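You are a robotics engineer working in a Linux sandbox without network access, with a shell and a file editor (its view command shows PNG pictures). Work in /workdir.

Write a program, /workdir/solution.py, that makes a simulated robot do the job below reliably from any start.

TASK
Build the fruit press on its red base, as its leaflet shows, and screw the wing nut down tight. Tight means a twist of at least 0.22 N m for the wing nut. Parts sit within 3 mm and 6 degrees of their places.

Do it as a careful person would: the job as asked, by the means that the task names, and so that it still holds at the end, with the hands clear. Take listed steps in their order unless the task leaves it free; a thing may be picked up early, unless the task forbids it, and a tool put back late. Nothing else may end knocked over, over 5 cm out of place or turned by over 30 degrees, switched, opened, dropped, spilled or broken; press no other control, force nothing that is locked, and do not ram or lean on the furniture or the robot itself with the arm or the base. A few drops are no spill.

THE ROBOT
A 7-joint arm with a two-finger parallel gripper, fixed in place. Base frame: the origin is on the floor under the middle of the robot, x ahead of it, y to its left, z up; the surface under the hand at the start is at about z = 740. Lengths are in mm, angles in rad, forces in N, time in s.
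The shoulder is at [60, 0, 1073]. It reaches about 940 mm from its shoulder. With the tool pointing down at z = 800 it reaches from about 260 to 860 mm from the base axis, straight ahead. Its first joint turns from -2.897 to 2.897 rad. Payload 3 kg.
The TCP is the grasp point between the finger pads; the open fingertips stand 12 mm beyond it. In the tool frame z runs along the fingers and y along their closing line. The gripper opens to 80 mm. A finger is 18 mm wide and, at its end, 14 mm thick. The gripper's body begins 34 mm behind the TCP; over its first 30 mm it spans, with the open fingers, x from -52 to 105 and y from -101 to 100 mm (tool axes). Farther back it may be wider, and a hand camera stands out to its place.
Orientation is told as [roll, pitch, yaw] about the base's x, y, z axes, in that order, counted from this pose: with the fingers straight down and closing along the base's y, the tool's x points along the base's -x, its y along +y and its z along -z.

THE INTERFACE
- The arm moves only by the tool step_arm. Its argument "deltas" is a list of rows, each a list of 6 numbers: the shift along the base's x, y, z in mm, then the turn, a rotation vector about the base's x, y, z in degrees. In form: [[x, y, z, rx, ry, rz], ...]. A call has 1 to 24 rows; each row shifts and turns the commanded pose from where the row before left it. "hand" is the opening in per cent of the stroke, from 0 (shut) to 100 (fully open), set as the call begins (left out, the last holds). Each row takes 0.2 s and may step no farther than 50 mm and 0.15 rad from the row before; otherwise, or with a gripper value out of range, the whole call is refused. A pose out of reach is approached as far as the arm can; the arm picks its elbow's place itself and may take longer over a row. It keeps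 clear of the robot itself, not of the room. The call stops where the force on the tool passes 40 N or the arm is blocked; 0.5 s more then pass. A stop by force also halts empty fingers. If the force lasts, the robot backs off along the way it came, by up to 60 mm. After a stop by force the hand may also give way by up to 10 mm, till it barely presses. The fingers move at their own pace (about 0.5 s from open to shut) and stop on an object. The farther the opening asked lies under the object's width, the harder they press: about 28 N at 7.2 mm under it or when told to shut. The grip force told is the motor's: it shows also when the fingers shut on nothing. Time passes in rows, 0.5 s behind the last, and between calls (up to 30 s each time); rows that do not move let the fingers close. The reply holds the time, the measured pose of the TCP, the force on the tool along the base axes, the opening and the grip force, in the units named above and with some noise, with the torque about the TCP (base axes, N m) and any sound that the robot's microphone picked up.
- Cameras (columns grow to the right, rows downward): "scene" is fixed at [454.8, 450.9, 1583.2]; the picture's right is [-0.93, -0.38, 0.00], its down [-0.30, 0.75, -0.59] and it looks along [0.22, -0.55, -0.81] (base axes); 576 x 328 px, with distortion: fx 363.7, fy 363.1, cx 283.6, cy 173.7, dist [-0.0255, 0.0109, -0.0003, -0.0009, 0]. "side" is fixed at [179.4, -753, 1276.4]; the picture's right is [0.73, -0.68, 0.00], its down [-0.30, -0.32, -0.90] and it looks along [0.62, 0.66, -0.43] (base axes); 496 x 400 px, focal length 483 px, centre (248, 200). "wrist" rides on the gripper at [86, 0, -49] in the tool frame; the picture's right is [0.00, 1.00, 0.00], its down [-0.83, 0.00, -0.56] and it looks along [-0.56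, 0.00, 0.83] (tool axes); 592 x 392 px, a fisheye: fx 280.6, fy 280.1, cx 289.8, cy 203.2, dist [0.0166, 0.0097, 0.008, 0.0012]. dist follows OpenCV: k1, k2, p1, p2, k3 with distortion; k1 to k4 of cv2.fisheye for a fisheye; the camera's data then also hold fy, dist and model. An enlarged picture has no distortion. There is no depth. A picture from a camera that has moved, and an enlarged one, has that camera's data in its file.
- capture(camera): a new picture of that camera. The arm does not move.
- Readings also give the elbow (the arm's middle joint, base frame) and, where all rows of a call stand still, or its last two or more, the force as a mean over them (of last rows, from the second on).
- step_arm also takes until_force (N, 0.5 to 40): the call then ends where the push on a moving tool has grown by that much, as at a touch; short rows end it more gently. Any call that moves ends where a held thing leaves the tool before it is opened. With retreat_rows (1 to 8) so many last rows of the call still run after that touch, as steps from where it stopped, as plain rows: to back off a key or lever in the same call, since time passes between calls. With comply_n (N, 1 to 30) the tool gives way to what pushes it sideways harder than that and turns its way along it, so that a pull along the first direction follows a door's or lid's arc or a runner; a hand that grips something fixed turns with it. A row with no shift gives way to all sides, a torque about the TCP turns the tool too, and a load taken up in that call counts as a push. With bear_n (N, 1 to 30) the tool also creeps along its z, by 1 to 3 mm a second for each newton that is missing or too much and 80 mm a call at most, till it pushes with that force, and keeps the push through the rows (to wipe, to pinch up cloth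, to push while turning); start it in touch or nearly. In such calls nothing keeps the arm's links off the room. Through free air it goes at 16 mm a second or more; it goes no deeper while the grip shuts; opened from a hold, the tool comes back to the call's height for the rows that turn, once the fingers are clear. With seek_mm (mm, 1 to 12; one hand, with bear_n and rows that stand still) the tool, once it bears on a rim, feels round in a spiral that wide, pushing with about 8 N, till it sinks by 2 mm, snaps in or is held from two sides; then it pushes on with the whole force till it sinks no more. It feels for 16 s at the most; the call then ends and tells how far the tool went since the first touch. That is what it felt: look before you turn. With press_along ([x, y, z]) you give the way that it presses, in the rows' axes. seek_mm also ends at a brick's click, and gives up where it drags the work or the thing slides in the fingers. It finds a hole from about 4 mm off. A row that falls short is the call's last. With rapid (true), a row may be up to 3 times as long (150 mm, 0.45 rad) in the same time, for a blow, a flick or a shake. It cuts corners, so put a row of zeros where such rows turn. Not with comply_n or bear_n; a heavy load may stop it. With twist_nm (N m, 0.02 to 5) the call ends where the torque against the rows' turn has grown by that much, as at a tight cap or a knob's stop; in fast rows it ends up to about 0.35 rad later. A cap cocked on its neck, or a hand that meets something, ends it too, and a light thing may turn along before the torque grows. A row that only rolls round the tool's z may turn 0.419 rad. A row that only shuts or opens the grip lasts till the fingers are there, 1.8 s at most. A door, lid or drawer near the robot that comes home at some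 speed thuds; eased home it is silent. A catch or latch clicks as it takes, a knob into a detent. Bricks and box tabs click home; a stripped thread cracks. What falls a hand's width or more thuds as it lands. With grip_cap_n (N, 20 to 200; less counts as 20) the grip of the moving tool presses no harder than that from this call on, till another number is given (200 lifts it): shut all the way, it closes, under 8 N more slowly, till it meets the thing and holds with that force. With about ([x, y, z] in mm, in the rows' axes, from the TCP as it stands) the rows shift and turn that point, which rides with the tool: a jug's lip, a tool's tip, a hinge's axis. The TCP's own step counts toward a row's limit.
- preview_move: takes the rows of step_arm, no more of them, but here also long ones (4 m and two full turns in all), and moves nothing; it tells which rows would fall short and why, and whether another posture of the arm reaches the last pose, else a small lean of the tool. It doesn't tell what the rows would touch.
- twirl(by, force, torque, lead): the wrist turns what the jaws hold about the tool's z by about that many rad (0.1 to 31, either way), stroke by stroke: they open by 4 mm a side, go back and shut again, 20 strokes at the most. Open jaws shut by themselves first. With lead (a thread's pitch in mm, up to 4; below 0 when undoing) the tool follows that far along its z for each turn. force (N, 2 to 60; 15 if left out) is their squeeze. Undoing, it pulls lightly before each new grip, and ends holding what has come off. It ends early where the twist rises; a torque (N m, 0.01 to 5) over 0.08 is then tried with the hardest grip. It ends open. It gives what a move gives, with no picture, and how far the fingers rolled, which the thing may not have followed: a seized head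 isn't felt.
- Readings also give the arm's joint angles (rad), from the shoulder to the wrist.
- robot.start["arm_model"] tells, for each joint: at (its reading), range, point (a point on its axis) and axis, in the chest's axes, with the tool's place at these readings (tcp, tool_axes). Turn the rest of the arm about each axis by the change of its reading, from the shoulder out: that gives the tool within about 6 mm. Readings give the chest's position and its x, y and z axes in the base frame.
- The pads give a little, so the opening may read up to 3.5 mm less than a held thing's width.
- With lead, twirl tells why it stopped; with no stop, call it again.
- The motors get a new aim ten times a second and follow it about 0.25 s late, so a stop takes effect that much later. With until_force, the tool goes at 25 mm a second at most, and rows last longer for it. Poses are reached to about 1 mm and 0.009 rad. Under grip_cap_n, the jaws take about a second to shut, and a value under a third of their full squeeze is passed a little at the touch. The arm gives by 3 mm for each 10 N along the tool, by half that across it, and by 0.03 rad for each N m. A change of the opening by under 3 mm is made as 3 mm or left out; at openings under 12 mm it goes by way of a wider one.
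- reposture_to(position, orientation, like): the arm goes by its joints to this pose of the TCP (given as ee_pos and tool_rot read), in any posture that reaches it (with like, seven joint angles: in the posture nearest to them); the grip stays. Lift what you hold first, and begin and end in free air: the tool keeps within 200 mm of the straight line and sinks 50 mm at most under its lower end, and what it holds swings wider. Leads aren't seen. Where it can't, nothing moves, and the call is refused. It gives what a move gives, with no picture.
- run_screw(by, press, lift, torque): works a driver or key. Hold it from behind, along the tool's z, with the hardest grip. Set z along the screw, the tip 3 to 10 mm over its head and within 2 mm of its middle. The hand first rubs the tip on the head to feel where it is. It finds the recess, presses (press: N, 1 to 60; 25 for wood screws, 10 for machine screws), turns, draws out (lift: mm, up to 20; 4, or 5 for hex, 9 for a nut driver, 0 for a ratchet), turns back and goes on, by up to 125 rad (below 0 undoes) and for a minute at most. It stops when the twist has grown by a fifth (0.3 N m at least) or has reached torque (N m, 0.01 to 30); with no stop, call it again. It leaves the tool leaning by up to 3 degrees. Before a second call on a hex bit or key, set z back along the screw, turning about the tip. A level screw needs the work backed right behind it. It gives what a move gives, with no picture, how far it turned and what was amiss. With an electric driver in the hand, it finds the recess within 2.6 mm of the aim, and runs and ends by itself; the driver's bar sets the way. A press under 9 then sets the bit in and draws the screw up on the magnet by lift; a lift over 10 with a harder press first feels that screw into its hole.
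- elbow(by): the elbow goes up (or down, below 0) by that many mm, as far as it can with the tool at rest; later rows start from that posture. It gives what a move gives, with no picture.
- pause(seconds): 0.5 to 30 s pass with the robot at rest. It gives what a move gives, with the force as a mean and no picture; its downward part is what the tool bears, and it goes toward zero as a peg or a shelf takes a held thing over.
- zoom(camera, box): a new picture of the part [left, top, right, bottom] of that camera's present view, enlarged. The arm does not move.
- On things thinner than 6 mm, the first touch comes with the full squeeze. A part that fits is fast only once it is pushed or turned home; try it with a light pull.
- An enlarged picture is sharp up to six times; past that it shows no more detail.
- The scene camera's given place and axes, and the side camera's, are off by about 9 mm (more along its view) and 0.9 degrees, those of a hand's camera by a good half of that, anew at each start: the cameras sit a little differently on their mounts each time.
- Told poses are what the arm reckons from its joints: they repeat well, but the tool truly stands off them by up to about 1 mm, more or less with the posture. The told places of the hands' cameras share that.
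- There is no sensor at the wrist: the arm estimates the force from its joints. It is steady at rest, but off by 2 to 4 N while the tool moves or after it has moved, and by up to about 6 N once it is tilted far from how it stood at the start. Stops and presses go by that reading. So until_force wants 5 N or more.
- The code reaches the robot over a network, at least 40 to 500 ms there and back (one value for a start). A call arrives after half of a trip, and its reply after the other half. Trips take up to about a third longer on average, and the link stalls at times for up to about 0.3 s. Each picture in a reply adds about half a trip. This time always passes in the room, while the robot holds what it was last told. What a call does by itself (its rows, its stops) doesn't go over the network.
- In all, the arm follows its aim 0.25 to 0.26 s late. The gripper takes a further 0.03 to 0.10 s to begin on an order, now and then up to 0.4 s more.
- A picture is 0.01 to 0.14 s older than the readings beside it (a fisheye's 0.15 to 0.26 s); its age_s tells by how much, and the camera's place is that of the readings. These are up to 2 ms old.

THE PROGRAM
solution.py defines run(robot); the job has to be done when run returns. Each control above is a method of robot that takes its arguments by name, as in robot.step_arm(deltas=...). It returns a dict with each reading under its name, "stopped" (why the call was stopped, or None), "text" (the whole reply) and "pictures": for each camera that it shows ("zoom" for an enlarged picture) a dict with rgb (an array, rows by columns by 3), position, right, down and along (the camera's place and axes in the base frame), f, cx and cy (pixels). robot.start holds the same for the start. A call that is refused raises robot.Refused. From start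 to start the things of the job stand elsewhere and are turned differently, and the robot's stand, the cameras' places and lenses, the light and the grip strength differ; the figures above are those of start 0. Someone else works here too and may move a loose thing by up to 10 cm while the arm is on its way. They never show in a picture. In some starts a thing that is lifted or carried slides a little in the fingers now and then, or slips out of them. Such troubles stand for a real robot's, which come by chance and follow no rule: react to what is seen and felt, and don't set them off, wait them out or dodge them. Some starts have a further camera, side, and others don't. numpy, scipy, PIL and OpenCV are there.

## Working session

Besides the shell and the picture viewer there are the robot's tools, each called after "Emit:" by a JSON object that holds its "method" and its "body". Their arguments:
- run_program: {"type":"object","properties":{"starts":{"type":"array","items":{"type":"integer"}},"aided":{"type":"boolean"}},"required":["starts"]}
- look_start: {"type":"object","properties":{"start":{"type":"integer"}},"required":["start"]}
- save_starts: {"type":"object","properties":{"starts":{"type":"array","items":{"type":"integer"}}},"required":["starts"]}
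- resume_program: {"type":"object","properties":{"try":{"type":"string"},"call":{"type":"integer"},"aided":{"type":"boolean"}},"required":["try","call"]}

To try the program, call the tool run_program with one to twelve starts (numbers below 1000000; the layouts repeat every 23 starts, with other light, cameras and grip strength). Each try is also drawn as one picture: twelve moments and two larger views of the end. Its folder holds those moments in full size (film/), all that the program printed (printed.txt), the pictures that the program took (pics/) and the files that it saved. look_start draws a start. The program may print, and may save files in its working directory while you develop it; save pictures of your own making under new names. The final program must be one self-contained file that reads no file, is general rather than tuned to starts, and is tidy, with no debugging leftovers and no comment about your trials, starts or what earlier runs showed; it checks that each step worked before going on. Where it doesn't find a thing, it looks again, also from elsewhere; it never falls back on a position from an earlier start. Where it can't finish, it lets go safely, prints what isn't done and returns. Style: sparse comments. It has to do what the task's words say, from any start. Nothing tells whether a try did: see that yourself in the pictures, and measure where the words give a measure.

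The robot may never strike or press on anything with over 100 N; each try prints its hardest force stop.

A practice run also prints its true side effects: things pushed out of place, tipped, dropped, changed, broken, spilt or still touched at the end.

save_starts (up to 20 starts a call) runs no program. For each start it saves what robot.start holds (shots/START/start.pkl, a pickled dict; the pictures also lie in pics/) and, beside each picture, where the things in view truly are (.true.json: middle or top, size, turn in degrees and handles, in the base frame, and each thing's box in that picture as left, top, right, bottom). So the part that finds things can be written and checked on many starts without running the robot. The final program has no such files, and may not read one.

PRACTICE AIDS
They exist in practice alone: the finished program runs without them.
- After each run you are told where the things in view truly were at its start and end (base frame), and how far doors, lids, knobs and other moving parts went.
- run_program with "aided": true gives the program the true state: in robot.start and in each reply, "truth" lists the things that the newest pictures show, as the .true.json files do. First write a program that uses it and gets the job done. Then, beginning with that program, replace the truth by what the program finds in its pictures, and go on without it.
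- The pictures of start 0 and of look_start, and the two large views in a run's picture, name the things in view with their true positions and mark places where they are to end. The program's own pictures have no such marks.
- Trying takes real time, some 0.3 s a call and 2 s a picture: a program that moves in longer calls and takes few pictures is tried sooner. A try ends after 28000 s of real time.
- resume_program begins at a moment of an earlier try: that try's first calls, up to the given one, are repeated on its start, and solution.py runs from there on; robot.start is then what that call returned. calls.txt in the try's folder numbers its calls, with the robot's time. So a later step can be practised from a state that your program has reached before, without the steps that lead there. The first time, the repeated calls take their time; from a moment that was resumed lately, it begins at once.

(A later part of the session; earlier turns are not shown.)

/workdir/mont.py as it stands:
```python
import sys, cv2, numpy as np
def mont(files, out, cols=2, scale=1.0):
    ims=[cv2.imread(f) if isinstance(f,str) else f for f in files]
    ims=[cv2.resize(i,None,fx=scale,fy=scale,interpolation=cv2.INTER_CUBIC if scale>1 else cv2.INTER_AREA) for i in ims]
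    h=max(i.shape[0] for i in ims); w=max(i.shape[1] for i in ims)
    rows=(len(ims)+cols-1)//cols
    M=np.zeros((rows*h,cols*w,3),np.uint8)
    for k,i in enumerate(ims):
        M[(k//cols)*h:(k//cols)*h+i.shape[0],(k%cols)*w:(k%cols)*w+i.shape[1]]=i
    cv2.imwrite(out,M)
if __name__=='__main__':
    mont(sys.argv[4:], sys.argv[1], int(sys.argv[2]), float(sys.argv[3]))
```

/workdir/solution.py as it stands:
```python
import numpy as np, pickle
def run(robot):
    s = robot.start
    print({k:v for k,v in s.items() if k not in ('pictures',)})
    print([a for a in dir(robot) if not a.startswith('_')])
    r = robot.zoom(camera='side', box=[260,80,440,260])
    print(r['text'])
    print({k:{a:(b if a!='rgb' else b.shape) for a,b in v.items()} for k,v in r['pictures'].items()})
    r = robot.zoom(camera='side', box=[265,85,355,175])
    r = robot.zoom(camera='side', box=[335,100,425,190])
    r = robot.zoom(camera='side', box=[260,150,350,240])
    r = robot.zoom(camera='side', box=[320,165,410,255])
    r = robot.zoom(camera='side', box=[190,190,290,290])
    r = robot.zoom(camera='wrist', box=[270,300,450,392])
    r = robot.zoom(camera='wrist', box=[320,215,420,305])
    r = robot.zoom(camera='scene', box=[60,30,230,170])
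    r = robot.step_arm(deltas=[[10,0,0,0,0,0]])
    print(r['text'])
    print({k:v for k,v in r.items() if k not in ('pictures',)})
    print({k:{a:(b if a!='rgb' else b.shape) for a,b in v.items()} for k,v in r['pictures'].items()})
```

View /workdir/pics/m1.png

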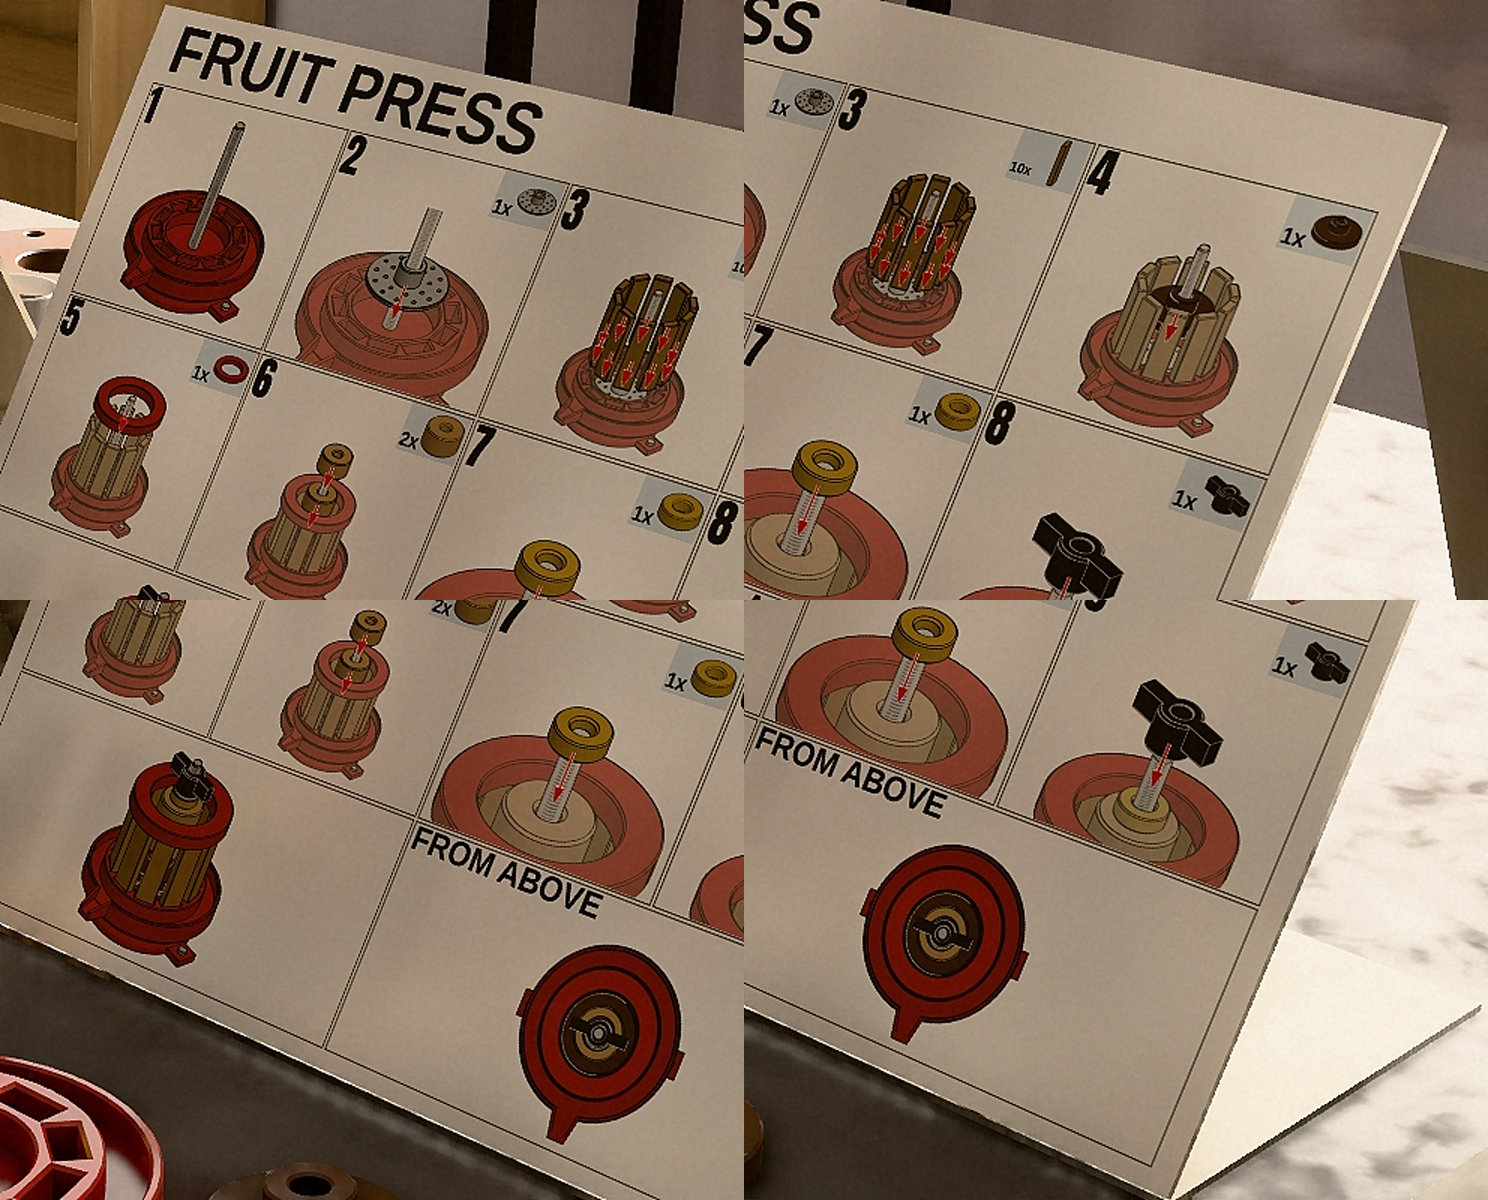

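View /workdir/pics/m2.png

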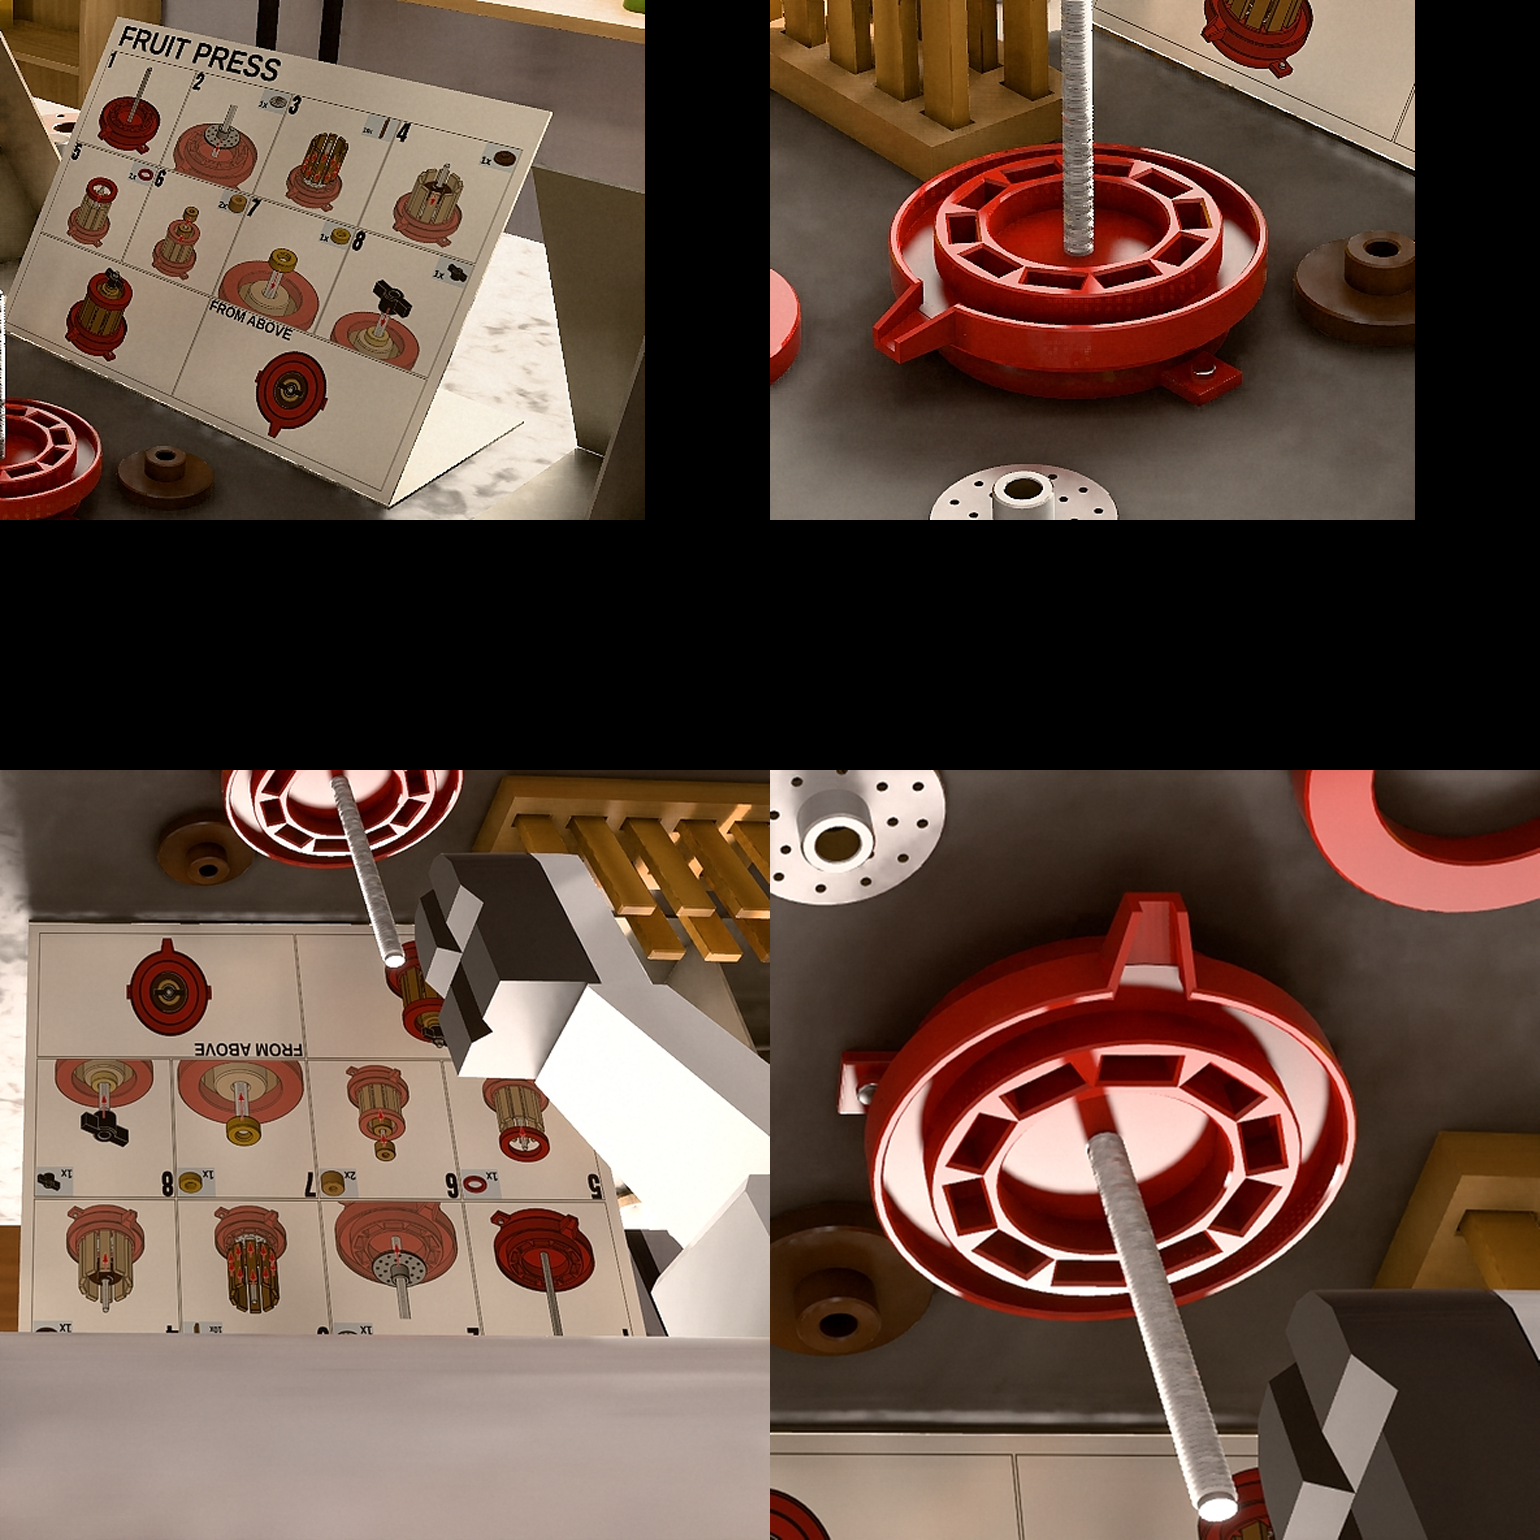

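```bash
cd /workdir; python3 mont.py pics/m1.png 3 1 shots/{0,1,2,3,4,5,6,7,8,9,10,11}/pics/000_scene.png;  python3 mont.py pics/m2.png 3 1 shots/{0,1,2,3,4,5,6,7,8,9,10,11}/pics/000_wrist.png
python3 - <<'EOF'
import pickle, json, numpy as np
for i in range(12):
    s=pickle.load(open(f'shots/{i}/start.pkl','rb'))
    print(i, s['ee_pos'], s['tool_rot'], s['chest position'], s['joint angles'], list(s['pictures']))
    for c in ['scene','wrist']:
        p=s['pictures'][c]; print('   ',c,{k:(v.tolist() if hasattr(v,'tolist') else v) for k,v in p.items() if k in('position','along','f','cx','cy')}, p['rgb'].shape)
    T={}
    for c in s['pictures']:
        for t in json.load(open(f'shots/{i}/pics/000_{c}.true.json'))['things']:
            T[(t['name'],tuple(t['centre']))]=t
    st=[t for t in T.values() if t['name']=='oak stave']
    print('    staves',len(st),np.mean([t['centre'] for t in st],0).round(), st[0]['yaw'], st[0]['size'], st[0]['foot_top_z'])
    print('   ', [(t['name'][:14],[int(x) for x in t['centre']],[int(x) for x in t['size']]) for t in T.values() if t['name']!='oak stave'])
EOF
```

```text
0 [404.0, -268.7, 1135.8] [0.0, 0.0, 0.0] [-0.0, 0.1, 1073.1] [-0.143, -0.428, -0.456, 2.297, -0.194, 1.239, -0.499] ['scene', 'wrist', 'side']
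    scene {'position': [454.8, 450.9, 1583.2], 'along': [0.2221, -0.5473, -0.807], 'f': 363.7, 'cx': 283.6, 'cy': 173.7} (328, 576, 3)
    wrist {'position': [317.7, -269.3, 1184.8], 'along': [0.5621, 0.0006, -0.8271], 'f': 280.6, 'cx': 289.8, 'cy': 203.2} (392, 592, 3)
    staves 10 [835. 119. 788.] 178.0 [10.0, 22.0, 85.0] [746.0, 831.0]
    [('strainer plate', [650, -193, 748], [68, 68, 16]), ('pressing plate', [857, -177, 753], [71, 71, 26]), ('pressing block', [656, -312, 752], [48, 48, 24]), ('pressing block', [689, -455, 752], [48, 48, 24]), ('thrust collar', [796, -443, 744], [30, 30, 9]), ('top hoop', [622, -3, 746], [113, 113, 13])]
1 [456.6, -164.9, 1090.0] [0.0, -0.002, 0.0] [-0.1, -0.0, 1072.9] [-0.202, -0.379, -0.176, 2.414, -0.073, 1.101, -0.335] ['scene', 'wrist', 'side']
    scene {'position': [186.9, 413.2, 1483.7], 'along': [0.4495, -0.5691, -0.6885], 'f': 380.4, 'cx': 283.6, 'cy': 173.7} (328, 576, 3)
    wrist {'position': [371.2, -165.1, 1139.0], 'along': [0.5629, -0.0004, -0.8265], 'f': 280.6, 'cx': 289.8, 'cy': 203.2} (392, 592, 3)
    staves 10 [663. 111. 788.] 145.0 [10.0, 22.0, 85.0] [746.0, 831.0]
    [('strainer plate', [379, -283, 748], [68, 68, 16]), ('pressing plate', [558, -309, 753], [71, 71, 26]), ('pressing block', [655, -457, 752], [48, 48, 24]), ('pressing block', [717, -210, 752], [48, 48, 24]), ('thrust collar', [518, -473, 744], [30, 30, 9]), ('top hoop', [407, -99, 746], [113, 113, 13])]
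2 [506.4, -46.7, 1051.2] [0.0, 0.0, 0.0] [-0.0, -0.1, 1072.9] [-0.072, -0.274, -0.031, 2.423, -0.01, 0.991, -0.096] ['scene', 'wrist', 'side']
    scene {'position': [240.2, -841.6, 1864.9], 'along': [0.3403, 0.5353, -0.7731], 'f': 446.1, 'cx': 283.6, 'cy': 173.7} (328, 576, 3)
    wrist {'position': [420.6, -46.4, 1100.5], 'along': [0.5622, -0.0005, -0.8271], 'f': 280.6, 'cx': 289.8, 'cy': 203.2} (392, 592, 3)
    staves 10 [781. 137. 788.] 171.0 [10.0, 22.0, 85.0] [746.0, 831.0]
    [('strainer plate', [599, -480, 748], [68, 68, 16]), ('pressing plate', [814, -367, 753], [71, 71, 26]), ('pressing block', [669, -273, 752], [48, 48, 24]), ('pressing block', [634, -380, 752], [48, 48, 24]), ('thrust collar', [580, -130, 744], [30, 30, 9]), ('top hoop', [587, -10, 746], [113, 113, 13])]
3 [447.8, 315.3, 1133.9] [0.0, 0.0, 0.0] [-0.0, 0.1, 1073.0] [0.674, -0.183, 0.009, 2.114, 0.002, 1.211, 0.681] ['scene', 'wrist', 'side']
    scene {'position': [205.8, -746.8, 1900.1], 'along': [0.3575, 0.5134, -0.7802], 'f': 450.3, 'cx': 283.6, 'cy': 173.7} (328, 576, 3)
    wrist {'position': [362.4, 315.6, 1183.0], 'along': [0.5623, -0.0014, -0.8269], 'f': 280.6, 'cx': 289.8, 'cy': 203.2} (392, 592, 3)
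    staves 10 [727. 141. 788.] 159.0 [10.0, 22.0, 85.0] [746.0, 831.0]
    [('strainer plate', [572, -151, 748], [68, 68, 16]), ('pressing plate', [569, -324, 753], [71, 71, 26]), ('pressing block', [809, -204, 752], [48, 48, 24]), ('pressing block', [782, -304, 752], [48, 48, 24]), ('thrust collar', [797, -415, 744], [30, 30, 9]), ('top hoop', [531, -6, 746], [113, 113, 13])]
4 [194.9, 340.4, 1075.6] [0.0, -0.002, 0.005] [0.1, 0.0, 1073.0] [1.19, -0.571, 0.003, 2.613, 0.0, 1.1, 1.189] ['scene', 'wrist', 'side']
    scene {'position': [132.0, -279.3, 1647.5], 'along': [0.4654, 0.426, -0.7758], 'f': 411.5, 'cx': 283.6, 'cy': 173.7} (328, 576, 3)
    wrist {'position': [109.2, 340.1, 1124.5], 'along': [0.5633, 0.0023, -0.8263], 'f': 280.6, 'cx': 289.8, 'cy': 203.2} (392, 592, 3)
    staves 10 [714. 360. 788.] -177.0 [10.0, 22.0, 85.0] [746.0, 831.0]
    [('strainer plate', [429, 19, 748], [68, 68, 16]), ('pressing plate', [660, -179, 753], [71, 71, 26]), ('pressing block', [686, 1, 752], [48, 48, 24]), ('pressing block', [526, -153, 752], [48, 48, 24]), ('thrust collar', [527, 55, 744], [30, 30, 9]), ('top hoop', [446, 274, 746], [113, 113, 13])]
5 [471.8, 65.5, 1130.2] [0.0, 0.0, 0.0] [0.1, 0.1, 1073.1] [0.129, -0.44, 0.024, 2.368, 0.01, 1.213, 0.148] ['scene', 'wrist', 'side']
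    scene {'position': [90.1, 976.6, 1911.7], 'along': [0.3076, -0.4906, -0.8153], 'f': 450.3, 'cx': 283.6, 'cy': 173.7} (328, 576, 3)
    wrist {'position': [386.1, 65.7, 1179.1], 'along': [0.5631, -0.0006, -0.8264], 'f': 280.6, 'cx': 289.8, 'cy': 203.2} (392, 592, 3)
    staves 10 [715. 370. 788.] -171.0 [10.0, 22.0, 85.0] [746.0, 831.0]
    [('strainer plate', [482, -118, 748], [68, 68, 16]), ('pressing plate', [714, 149, 753], [71, 71, 26]), ('pressing block', [557, 98, 752], [48, 48, 24]), ('pressing block', [519, 314, 752], [48, 48, 24]), ('thrust collar', [484, 41, 744], [30, 30, 9]), ('top hoop', [456, 596, 746], [113, 113, 13])]
6 [485.1, 272.7, 1121.8] [0.0, 0.0, 0.0] [0.1, 0.1, 1073.0] [0.546, -0.162, 0.023, 2.122, 0.003, 1.182, 0.567] ['scene', 'wrist', 'side']
    scene {'position': [207.7, -489.1, 1505.9], 'along': [0.3939, 0.6047, -0.6922], 'f': 413.1, 'cx': 283.6, 'cy': 173.7} (328, 576, 3)
    wrist {'position': [399.6, 272.4, 1170.8], 'along': [0.563, 0.0001, -0.8265], 'f': 280.6, 'cx': 289.8, 'cy': 203.2} (392, 592, 3)
    staves 10 [657. 251. 788.] -150.0 [10.0, 22.0, 85.0] [746.0, 831.0]
    [('strainer plate', [428, 29, 748], [68, 68, 16]), ('pressing plate', [659, -129, 753], [71, 71, 26]), ('pressing block', [534, -35, 752], [48, 48, 24]), ('pressing block', [613, -241, 752], [48, 48, 24]), ('thrust collar', [747, -121, 744], [30, 30, 9]), ('top hoop', [443, 152, 746], [113, 113, 13])]
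7 [480.8, -197.1, 1120.3] [0.0, -0.002, -0.002] [-0.0, 0.0, 1072.9] [0.028, -0.314, -0.424, 2.25, -0.136, 1.183, -0.325] ['scene', 'wrist', 'side']
    scene {'position': [352.5, 561.6, 1474.9], 'along': [0.3262, -0.6663, -0.6705], 'f': 450.3, 'cx': 283.6, 'cy': 173.7} (328, 576, 3)
    wrist {'position': [394.9, -196.5, 1169.5], 'along': [0.5641, -0.0001, -0.8257], 'f': 280.6, 'cx': 289.8, 'cy': 203.2} (392, 592, 3)
    staves 10 [754. 192. 788.] -179.0 [10.0, 22.0, 85.0] [746.0, 831.0]
    [('strainer plate', [576, -303, 748], [68, 68, 16]), ('pressing plate', [707, -316, 753], [71, 71, 26]), ('pressing block', [633, -153, 752], [48, 48, 24]), ('pressing block', [752, -173, 752], [48, 48, 24]), ('thrust collar', [489, -173, 744], [30, 30, 9]), ('top hoop', [491, -18, 746], [113, 113, 13])]
8 [437.1, 226.5, 1120.2] [0.0, 0.0, 0.0] [-0.1, 0.1, 1073.0] [0.525, -0.361, 0.014, 2.325, 0.005, 1.178, 0.536] ['scene', 'wrist', 'side']
    scene {'position': [-33.3, -922.0, 1634.8], 'along': [0.477, 0.6397, -0.6027], 'f': 450.3, 'cx': 283.6, 'cy': 173.7} (328, 576, 3)
    wrist {'position': [351.6, 226.0, 1169.3], 'along': [0.5627, -0.0003, -0.8267], 'f': 280.6, 'cx': 289.8, 'cy': 203.2} (392, 592, 3)
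    staves 10 [722. 168. 788.] 180.0 [10.0, 22.0, 85.0] [746.0, 831.0]
    [('strainer plate', [561, -457, 748], [68, 68, 16]), ('pressing plate', [579, -221, 753], [71, 71, 26]), ('pressing block', [753, -266, 752], [48, 48, 24]), ('pressing block', [401, -173, 752], [48, 48, 24]), ('thrust collar', [663, -386, 744], [30, 30, 9]), ('top hoop', [471, 20, 746], [113, 113, 13])]
9 [298.0, 382.6, 1155.2] [0.0, 0.0, 0.002] [-0.1, -0.1, 1072.9] [0.986, -0.342, 0.026, 2.217, 0.009, 1.267, 1.005] ['scene', 'wrist', 'side']
    scene {'position': [141.8, -557.5, 1645.3], 'along': [0.4343, 0.5294, -0.7288], 'f': 444.4, 'cx': 283.6, 'cy': 173.7} (328, 576, 3)
    wrist {'position': [212.0, 383.0, 1204.4], 'along': [0.5616, 0.0018, -0.8274], 'f': 280.6, 'cx': 289.8, 'cy': 203.2} (392, 592, 3)
    staves 10 [734. 215. 788.] -160.0 [10.0, 22.0, 85.0] [746.0, 831.0]
    [('strainer plate', [499, -78, 748], [68, 68, 16]), ('pressing plate', [707, -175, 753], [71, 71, 26]), ('pressing block', [394, -144, 752], [48, 48, 24]), ('pressing block', [687, -398, 752], [48, 48, 24]), ('thrust collar', [766, -35, 744], [30, 30, 9]), ('top hoop', [527, 209, 746], [113, 113, 13])]
10 [319.6, 459.7, 1074.6] [0.0, 0.0, 0.0] [-0.1, -0.1, 1073.0] [1.035, -0.059, 0.023, 2.131, 0.002, 1.072, 1.056] ['scene', 'wrist', 'side']
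    scene {'position': [219.8, -476.3, 1547.1], 'along': [0.4127, 0.572, -0.7089], 'f': 425.4, 'cx': 283.6, 'cy': 173.7} (328, 576, 3)
    wrist {'position': [233.0, 459.5, 1124.0], 'along': [0.5633, -0.0004, -0.8263], 'f': 280.6, 'cx': 289.8, 'cy': 203.2} (392, 592, 3)
    staves 10 [660. 234. 788.] 148.0 [10.0, 22.0, 85.0] [746.0, 831.0]
    [('strainer plate', [598, -198, 748], [68, 68, 16]), ('pressing plate', [438, 36, 753], [71, 71, 26]), ('pressing block', [719, 77, 752], [48, 48, 24]), ('pressing block', [709, -238, 752], [48, 48, 24]), ('thrust collar', [755, -71, 744], [30, 30, 9]), ('top hoop', [496, 198, 746], [113, 113, 13])]
11 [438.3, -84.8, 1064.9] [0.0, 0.0, 0.0] [-0.1, -0.1, 1073.1] [-0.206, -0.485, -0.014, 2.576, -0.007, 1.051, -0.215] ['scene', 'wrist', 'side']
    scene {'position': [209.4, 776.9, 1388.7], 'along': [0.3335, -0.7363, -0.5887], 'f': 343.8, 'cx': 283.6, 'cy': 173.7} (328, 576, 3)
    wrist {'position': [352.8, -85.1, 1113.9], 'along': [0.563, 0.0004, -0.8264], 'f': 280.6, 'cx': 289.8, 'cy': 203.2} (392, 592, 3)
    staves 10 [721. 285. 788.] -176.0 [10.0, 22.0, 85.0] [746.0, 831.0]
    [('strainer plate', [400, 168, 748], [68, 68, 16]), ('pressing plate', [644, -326, 753], [71, 71, 26]), ('pressing block', [456, -37, 752], [48, 48, 24]), ('pressing block', [515, -137, 752], [48, 48, 24]), ('thrust collar', [706, -126, 744], [30, 30, 9]), ('top hoop', [488, 341, 746], [113, 113, 13])]
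```

View /workdir/pics/m1.png

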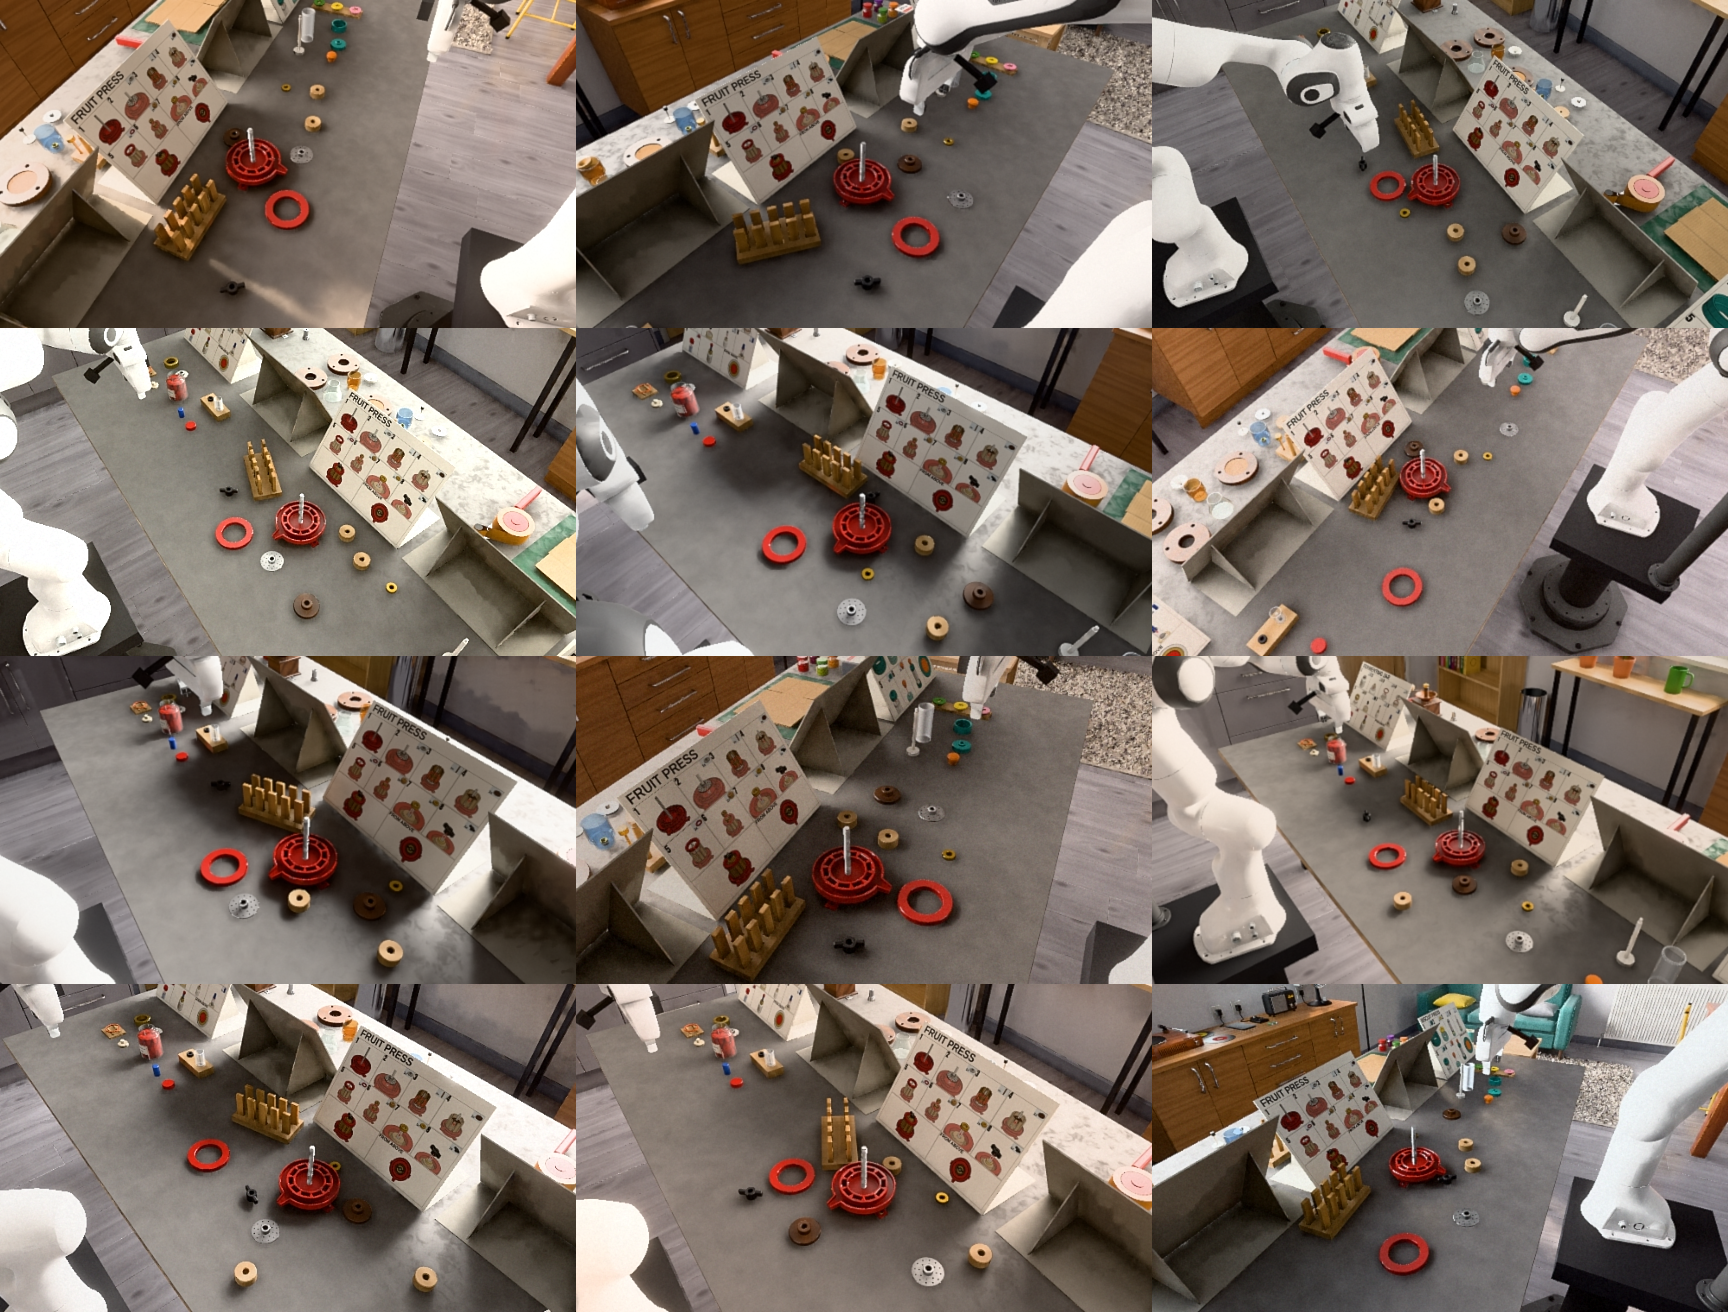

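View /workdir/pics/m2.png

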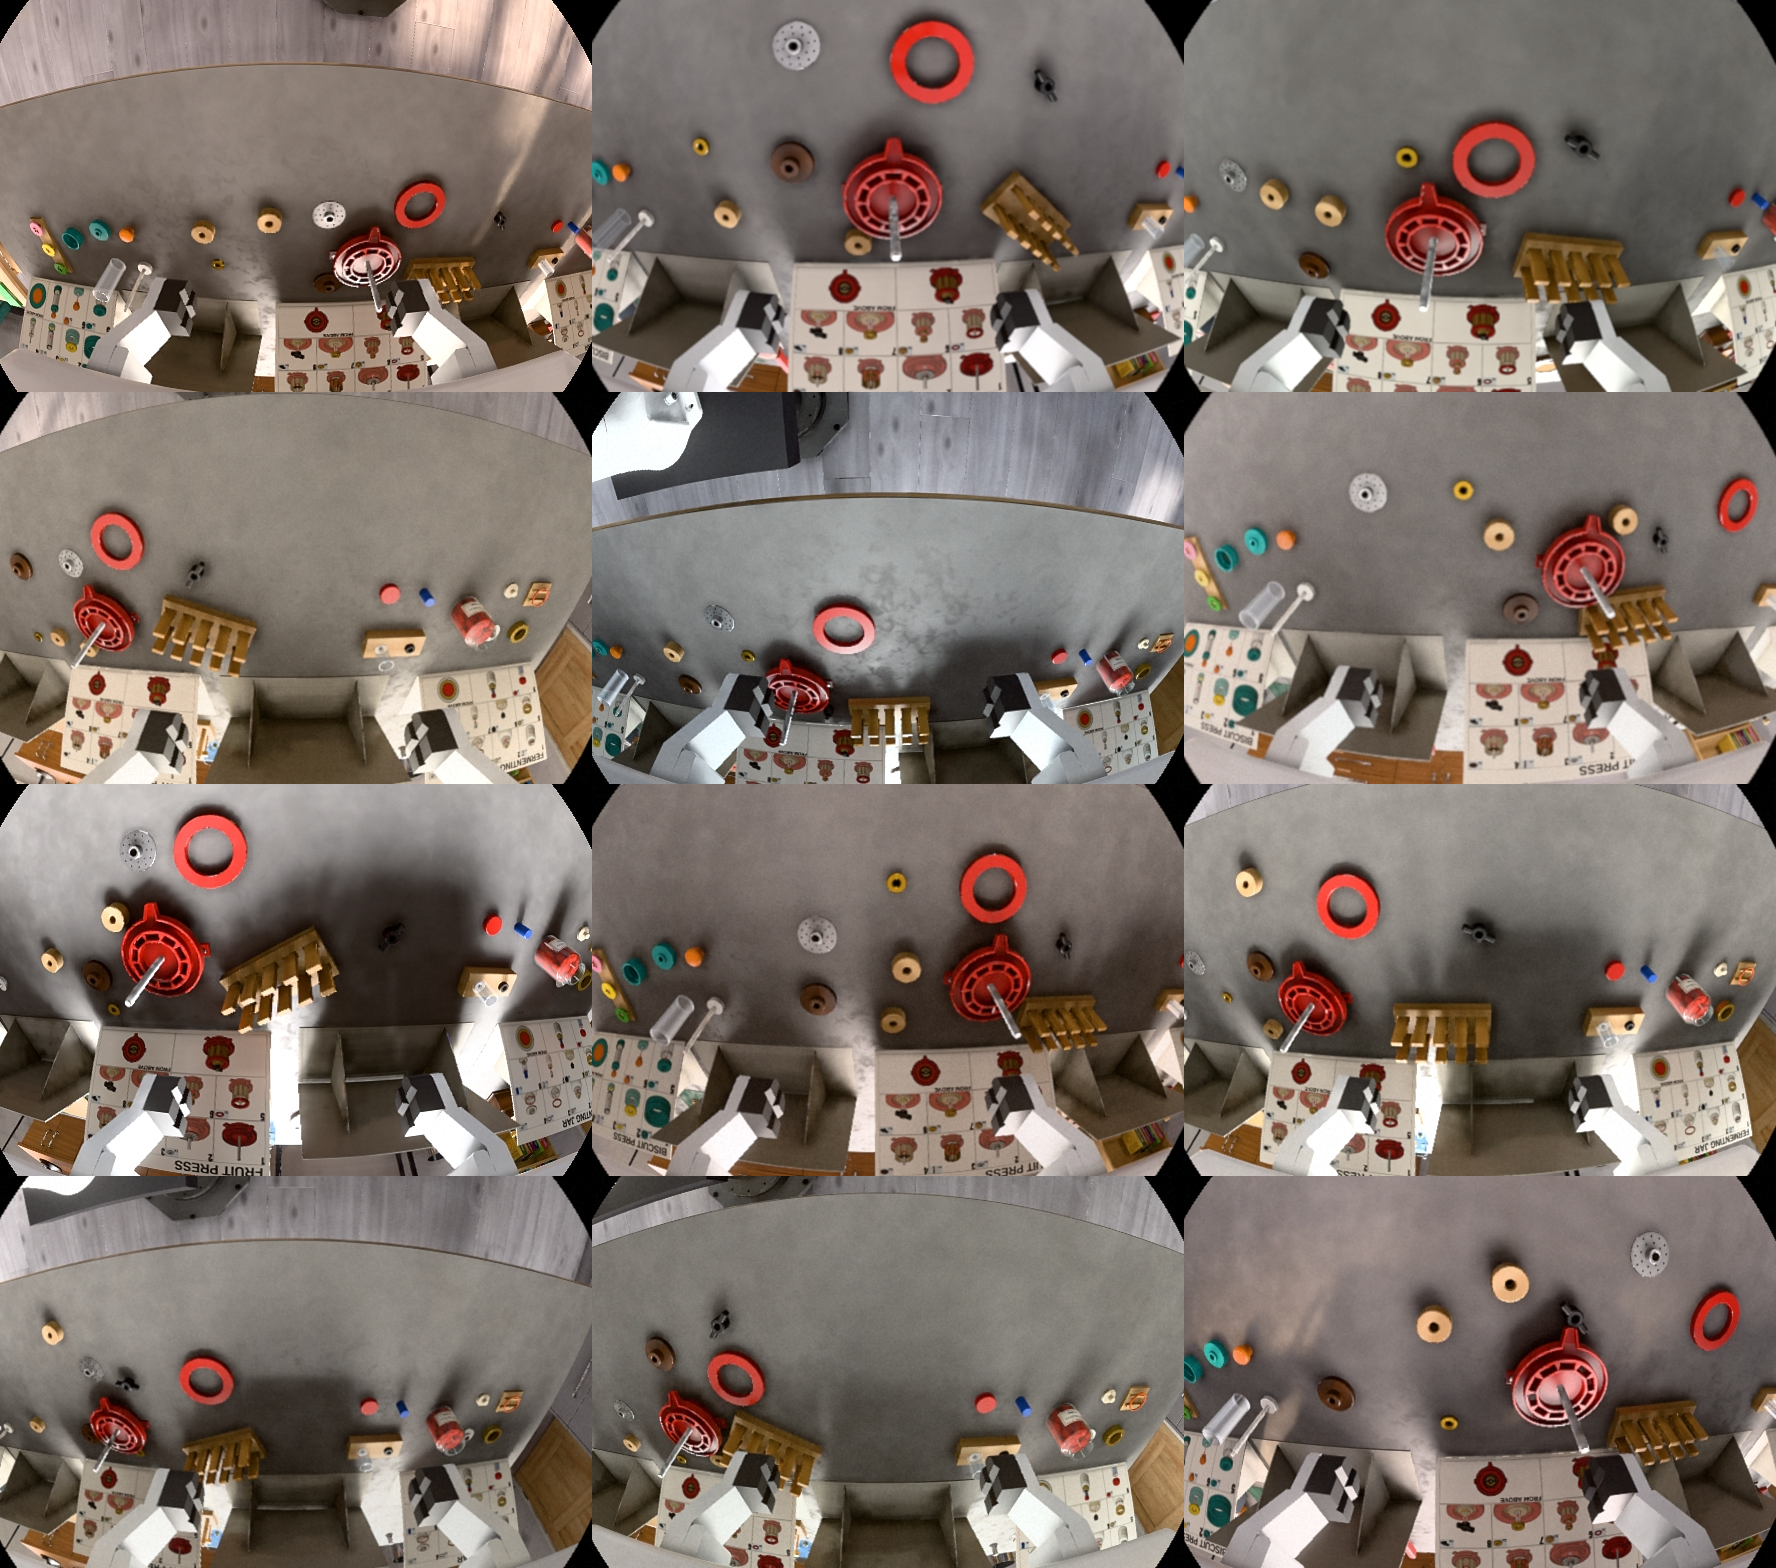

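```bash
mkdir -p /workdir/dev; cd /workdir; cat > dev/lib0.py <<'EOF'
import numpy as np, pickle, cv2
from scipy.spatial.transform import Rotation as Rot
R0 = np.diag([-1., 1., -1.])
def rot_of(rpy): return Rot.from_euler('xyz', rpy).as_matrix() @ R0
def down(yaw, pitch=0., roll=0.):
    return (Rot.from_euler('z', yaw) * Rot.from_euler('y', pitch) * Rot.from_euler('x', roll)).as_matrix() @ R0
class Arm:
    def __init__(s, robot):
        s.r = robot; s.take(robot.start); s.log = []
    def take(s, r):
        s.last = r
        if 'ee_pos' in r:
            s.p = np.array(r['ee_pos']); s.R = rot_of(r['tool_rot']); s.state = r
        return r
    def go(s, p, R=None, step=45., **kw):
        R = s.R if R is None else R
        d = np.array(p, float) - s.p
        w = Rot.from_matrix(R @ s.R.T).as_rotvec()
        n = int(max(1, np.ceil(np.linalg.norm(d) / step), np.ceil(np.linalg.norm(w) / .14)))
        row = list(d / n) + list(np.degrees(w) / n)
        while n > 0:
            r = s.take(s.r.step_arm(deltas=[row] * min(n, 24), **kw)); n -= 24
            if r['stopped']: print('STOP', r['stopped']); break
        print('go', np.round(p, 1), 'err', np.round(s.p - p, 2), np.round(Rot.from_matrix(s.R @ R.T).as_rotvec(), 4), 'F', r['contact_force'], 't', r['clock'])
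        return r
    def cap(s, cam='wrist'):
        r = s.take(s.r.capture(camera=cam)); s.log.append(r); return r['pictures'][cam]
    def zoom(s, box, cam='wrist'):
        r = s.take(s.r.zoom(camera=cam, box=[float(b) for b in box])); r = dict(r); r['box'] = box; r['p'] = s.p; r['R'] = s.R; s.log.append(r); return r['pictures']['zoom']
    def save(s, name): pickle.dump(s.log, open(name, 'wb'))
EOF
cat dev/lib0.py > solution.py; cat >> solution.py <<'EOF'
def run(robot):
    a = Arm(robot)
    a.go([500,-120,1000], down(0))
    a.go([500,-120,1000], down(0))
    a.go([500,-120,1000], down(0))
    for i in range(4):
        r=a.take(robot.step_arm(deltas=[[0,0,0,0,0,0]])); print(r['ee_pos'], r['tool_rot'], r['clock'])
    for i in range(6):
        r=a.take(robot.step_arm(deltas=[[0.3,0,0,0,0,0]])); print(r['ee_pos'], r['tool_rot'], r['clock'])
    for i in range(6):
        r=a.take(robot.step_arm(deltas=[[-0.3,0,0,0,0,0]])); print(r['ee_pos'], r['tool_rot'], r['clock'])
    for i in range(6):
        r=a.take(robot.step_arm(deltas=[[0,0.3,0,0,0,0]])); print(r['ee_pos'], r['tool_rot'], r['clock'])
    a.cap(); print(a.last['text']); print(a.last.keys())
    a.zoom([190,137,390,270]); print(a.last['text']); print({k:v for k,v in a.last['pictures']['zoom'].items() if k!='rgb'})
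    a.zoom([0,0,592,392]); print(a.last['text']); print({k:v for k,v in a.last['pictures']['zoom'].items() if k!='rgb'})
    a.zoom([100,50,200,116]); print(a.last['text']); print({k:v for k,v in a.last['pictures']['zoom'].items() if k!='rgb'})
    a.go([540,-120,940], down(0))
    a.cap()
    a.zoom([190,137,390,270])
    a.go([450,-120,850], down(0))
    a.cap()
    a.zoom([140,137,440,335])
    a.save('log.pkl')
EOF
```

```text
(no output)
```

Emit:
{"method": "run_program", "body": {"starts": [1]}}

```text
start 1: the program ran to its end; ended at 37 s after 35 calls; force stops 0; side effects: none; picture: runs/003_start1/film.png
truly, at the start (base frame, mm): oak stave middle [688.0, 187.0, 788.0], turned 145.0 degrees; oak stave middle [666.0, 156.0, 788.0], turned 145.0 degrees; oak stave middle [644.0, 124.0, 788.0], turned 145.0 degrees; oak stave middle [622.0, 93.0, 788.0], turned 145.0 degrees; oak stave middle [600.0, 62.0, 788.0], turned 145.0 degrees; oak stave middle [726.0, 160.0, 788.0], turned 145.0 degrees; oak stave middle [704.0, 129.0, 788.0], turned 145.0 degrees; oak stave middle [682.0, 98.0, 788.0], turned 145.0 degrees; oak stave middle [660.0, 67.0, 788.0], turned 145.0 degrees; oak stave middle [638.0, 36.0, 788.0], turned 145.0 degrees; strainer plate middle [379.0, -283.0, 748.0], turned -81.0 degrees; pressing plate middle [558.0, -309.0, 753.0], turned -76.0 degrees; pressing block middle [655.0, -457.0, 752.0], turned -127.0 degrees; pressing block middle [717.0, -210.0, 752.0], turned -154.0 degrees; thrust collar middle [518.0, -473.0, 744.0], turned -103.0 degrees; top hoop middle [407.0, -99.0, 746.0], turned 172.0 degrees
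truly, at the end (base frame, mm): oak stave middle [688.0, 187.0, 788.0], turned 145.0 degrees; oak stave middle [666.0, 156.0, 788.0], turned 145.0 degrees; oak stave middle [644.0, 124.0, 788.0], turned 145.0 degrees; oak stave middle [622.0, 93.0, 788.0], turned 145.0 degrees; oak stave middle [600.0, 62.0, 788.0], turned 145.0 degrees; oak stave middle [726.0, 160.0, 788.0], turned 145.0 degrees; oak stave middle [704.0, 129.0, 788.0], turned 145.0 degrees; oak stave middle [682.0, 98.0, 788.0], turned 145.0 degrees; oak stave middle [660.0, 67.0, 788.0], turned 145.0 degrees; oak stave middle [638.0, 36.0, 788.0], turned 145.0 degrees; strainer plate middle [379.0, -283.0, 748.0], turned -81.0 degrees; pressing plate middle [558.0, -309.0, 753.0], turned -76.0 degrees; pressing block middle [655.0, -457.0, 752.0], turned -127.0 degrees; pressing block middle [717.0, -210.0, 752.0], turned -154.0 degrees; thrust collar middle [518.0, -473.0, 744.0], turned -103.0 degrees; top hoop middle [407.0, -99.0, 746.0], turned 172.0 degrees
go [ 500 -120 1000] err [-0.7  0.6  0.1] [-0.002  0.     0.   ] F [-0.4, -1.0, -0.8] t 1.3
go [ 500 -120 1000] err [0.7 0.1 0. ] [ 0.    -0.002  0.   ] F [-0.7, 0.1, -0.7] t 2.5
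go [ 500 -120 1000] err [-0.1 -0.6 -0.1] [ 0.    -0.002  0.   ] F [0.4, 1.2, -0.8] t 3.6
[500.0, -120.5, 999.9] [0.0, -0.002, 0.0] 4.8
[500.0, -120.5, 999.9] [0.0, -0.002, 0.0] 5.9
[500.0, -120.5, 999.9] [0.0, -0.002, 0.0] 7.1
[500.0, -120.5, 999.9] [0.0, -0.002, 0.0] 8.2
[500.0, -120.5, 999.9] [0.0, -0.002, 0.0] 9.3
[500.0, -120.5, 999.9] [0.0, -0.002, 0.0] 10.4
[500.7, -119.9, 1000.0] [0.0, -0.002, 0.0] 11.6
[501.4, -120.8, 999.7] [0.0, -0.002, 0.0] 12.7
[501.4, -120.8, 999.7] [0.0, -0.002, 0.0] 13.8
[501.4, -120.8, 999.7] [0.0, -0.002, 0.0] 15.0
[501.4, -120.8, 999.7] [0.0, -0.002, 0.0] 16.1
[501.4, -120.8, 999.7] [0.0, -0.002, 0.0] 17.2
[501.4, -120.8, 999.7] [0.0, -0.002, 0.0] 18.3
[501.4, -120.8, 999.7] [0.0, -0.002, 0.0] 19.4
[500.4, -120.7, 999.9] [0.0, -0.002, 0.0] 20.6
[500.5, -120.6, 999.9] [0.0, -0.002, 0.0] 21.7
[500.5, -120.6, 999.9] [0.0, -0.002, 0.0] 22.8
[499.8, -119.6, 999.8] [0.0, -0.002, 0.0] 23.9
[499.8, -119.6, 999.8] [0.0, -0.002, 0.0] 25.0
[499.8, -119.6, 999.8] [0.0, -0.002, 0.0] 26.1
[499.8, -119.6, 999.8] [0.0, -0.002, 0.0] 27.3
[500.0, -118.6, 999.8] [0.0, -0.002, 0.0] 28.4
taken
dict_keys(['stopped', 'text', 'taken', 'pictures'])
2.79 times; it has an f, cx and cy of its own
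{'position': array([ 414.4, -118.9, 1048.7]), 'right': array([-4.e-04,  1.e+00, -6.e-04]), 'down': array([8.264e-01, 6.000e-04, 5.631e-01]), 'along': array([ 5.631e-01, -3.000e-04, -8.264e-01]), 'f': 782.2, 'cx': 295.1, 'cy': 294.9, 'age_s': 0.201}
0.49 times; it has an f, cx and cy of its own
{'position': array([ 414.4, -118.9, 1048.7]), 'right': array([-3.e-04,  1.e+00, -6.e-04]), 'down': array([8.264e-01, 6.000e-04, 5.630e-01]), 'along': array([ 5.630e-01, -3.000e-04, -8.264e-01]), 'f': 138.0, 'cx': 295.8, 'cy': 295.8, 'age_s': 0.227}
3.85 times; it has an f, cx and cy of its own
{'position': array([ 414.4, -118.9, 1048.7]), 'right': array([-3.e-04,  1.e+00, -6.e-04]), 'down': array([8.264e-01, 6.000e-04, 5.631e-01]), 'along': array([ 5.631e-01, -3.000e-04, -8.264e-01]), 'f': 1081.7, 'cx': 961.5, 'cy': 864.4, 'age_s': 0.23}
go [ 540 -120  940] err [ 0.4 -0.6  0.7] [ 0.002  0.006 -0.   ] F [1.1, -0.2, 0.5] t 32.1
go [ 450 -120  850] err [-0.7  0.7 -0.5] [ 0.002  0.002 -0.   ] F [1.6, -0.5, -0.3] t 35.0
```

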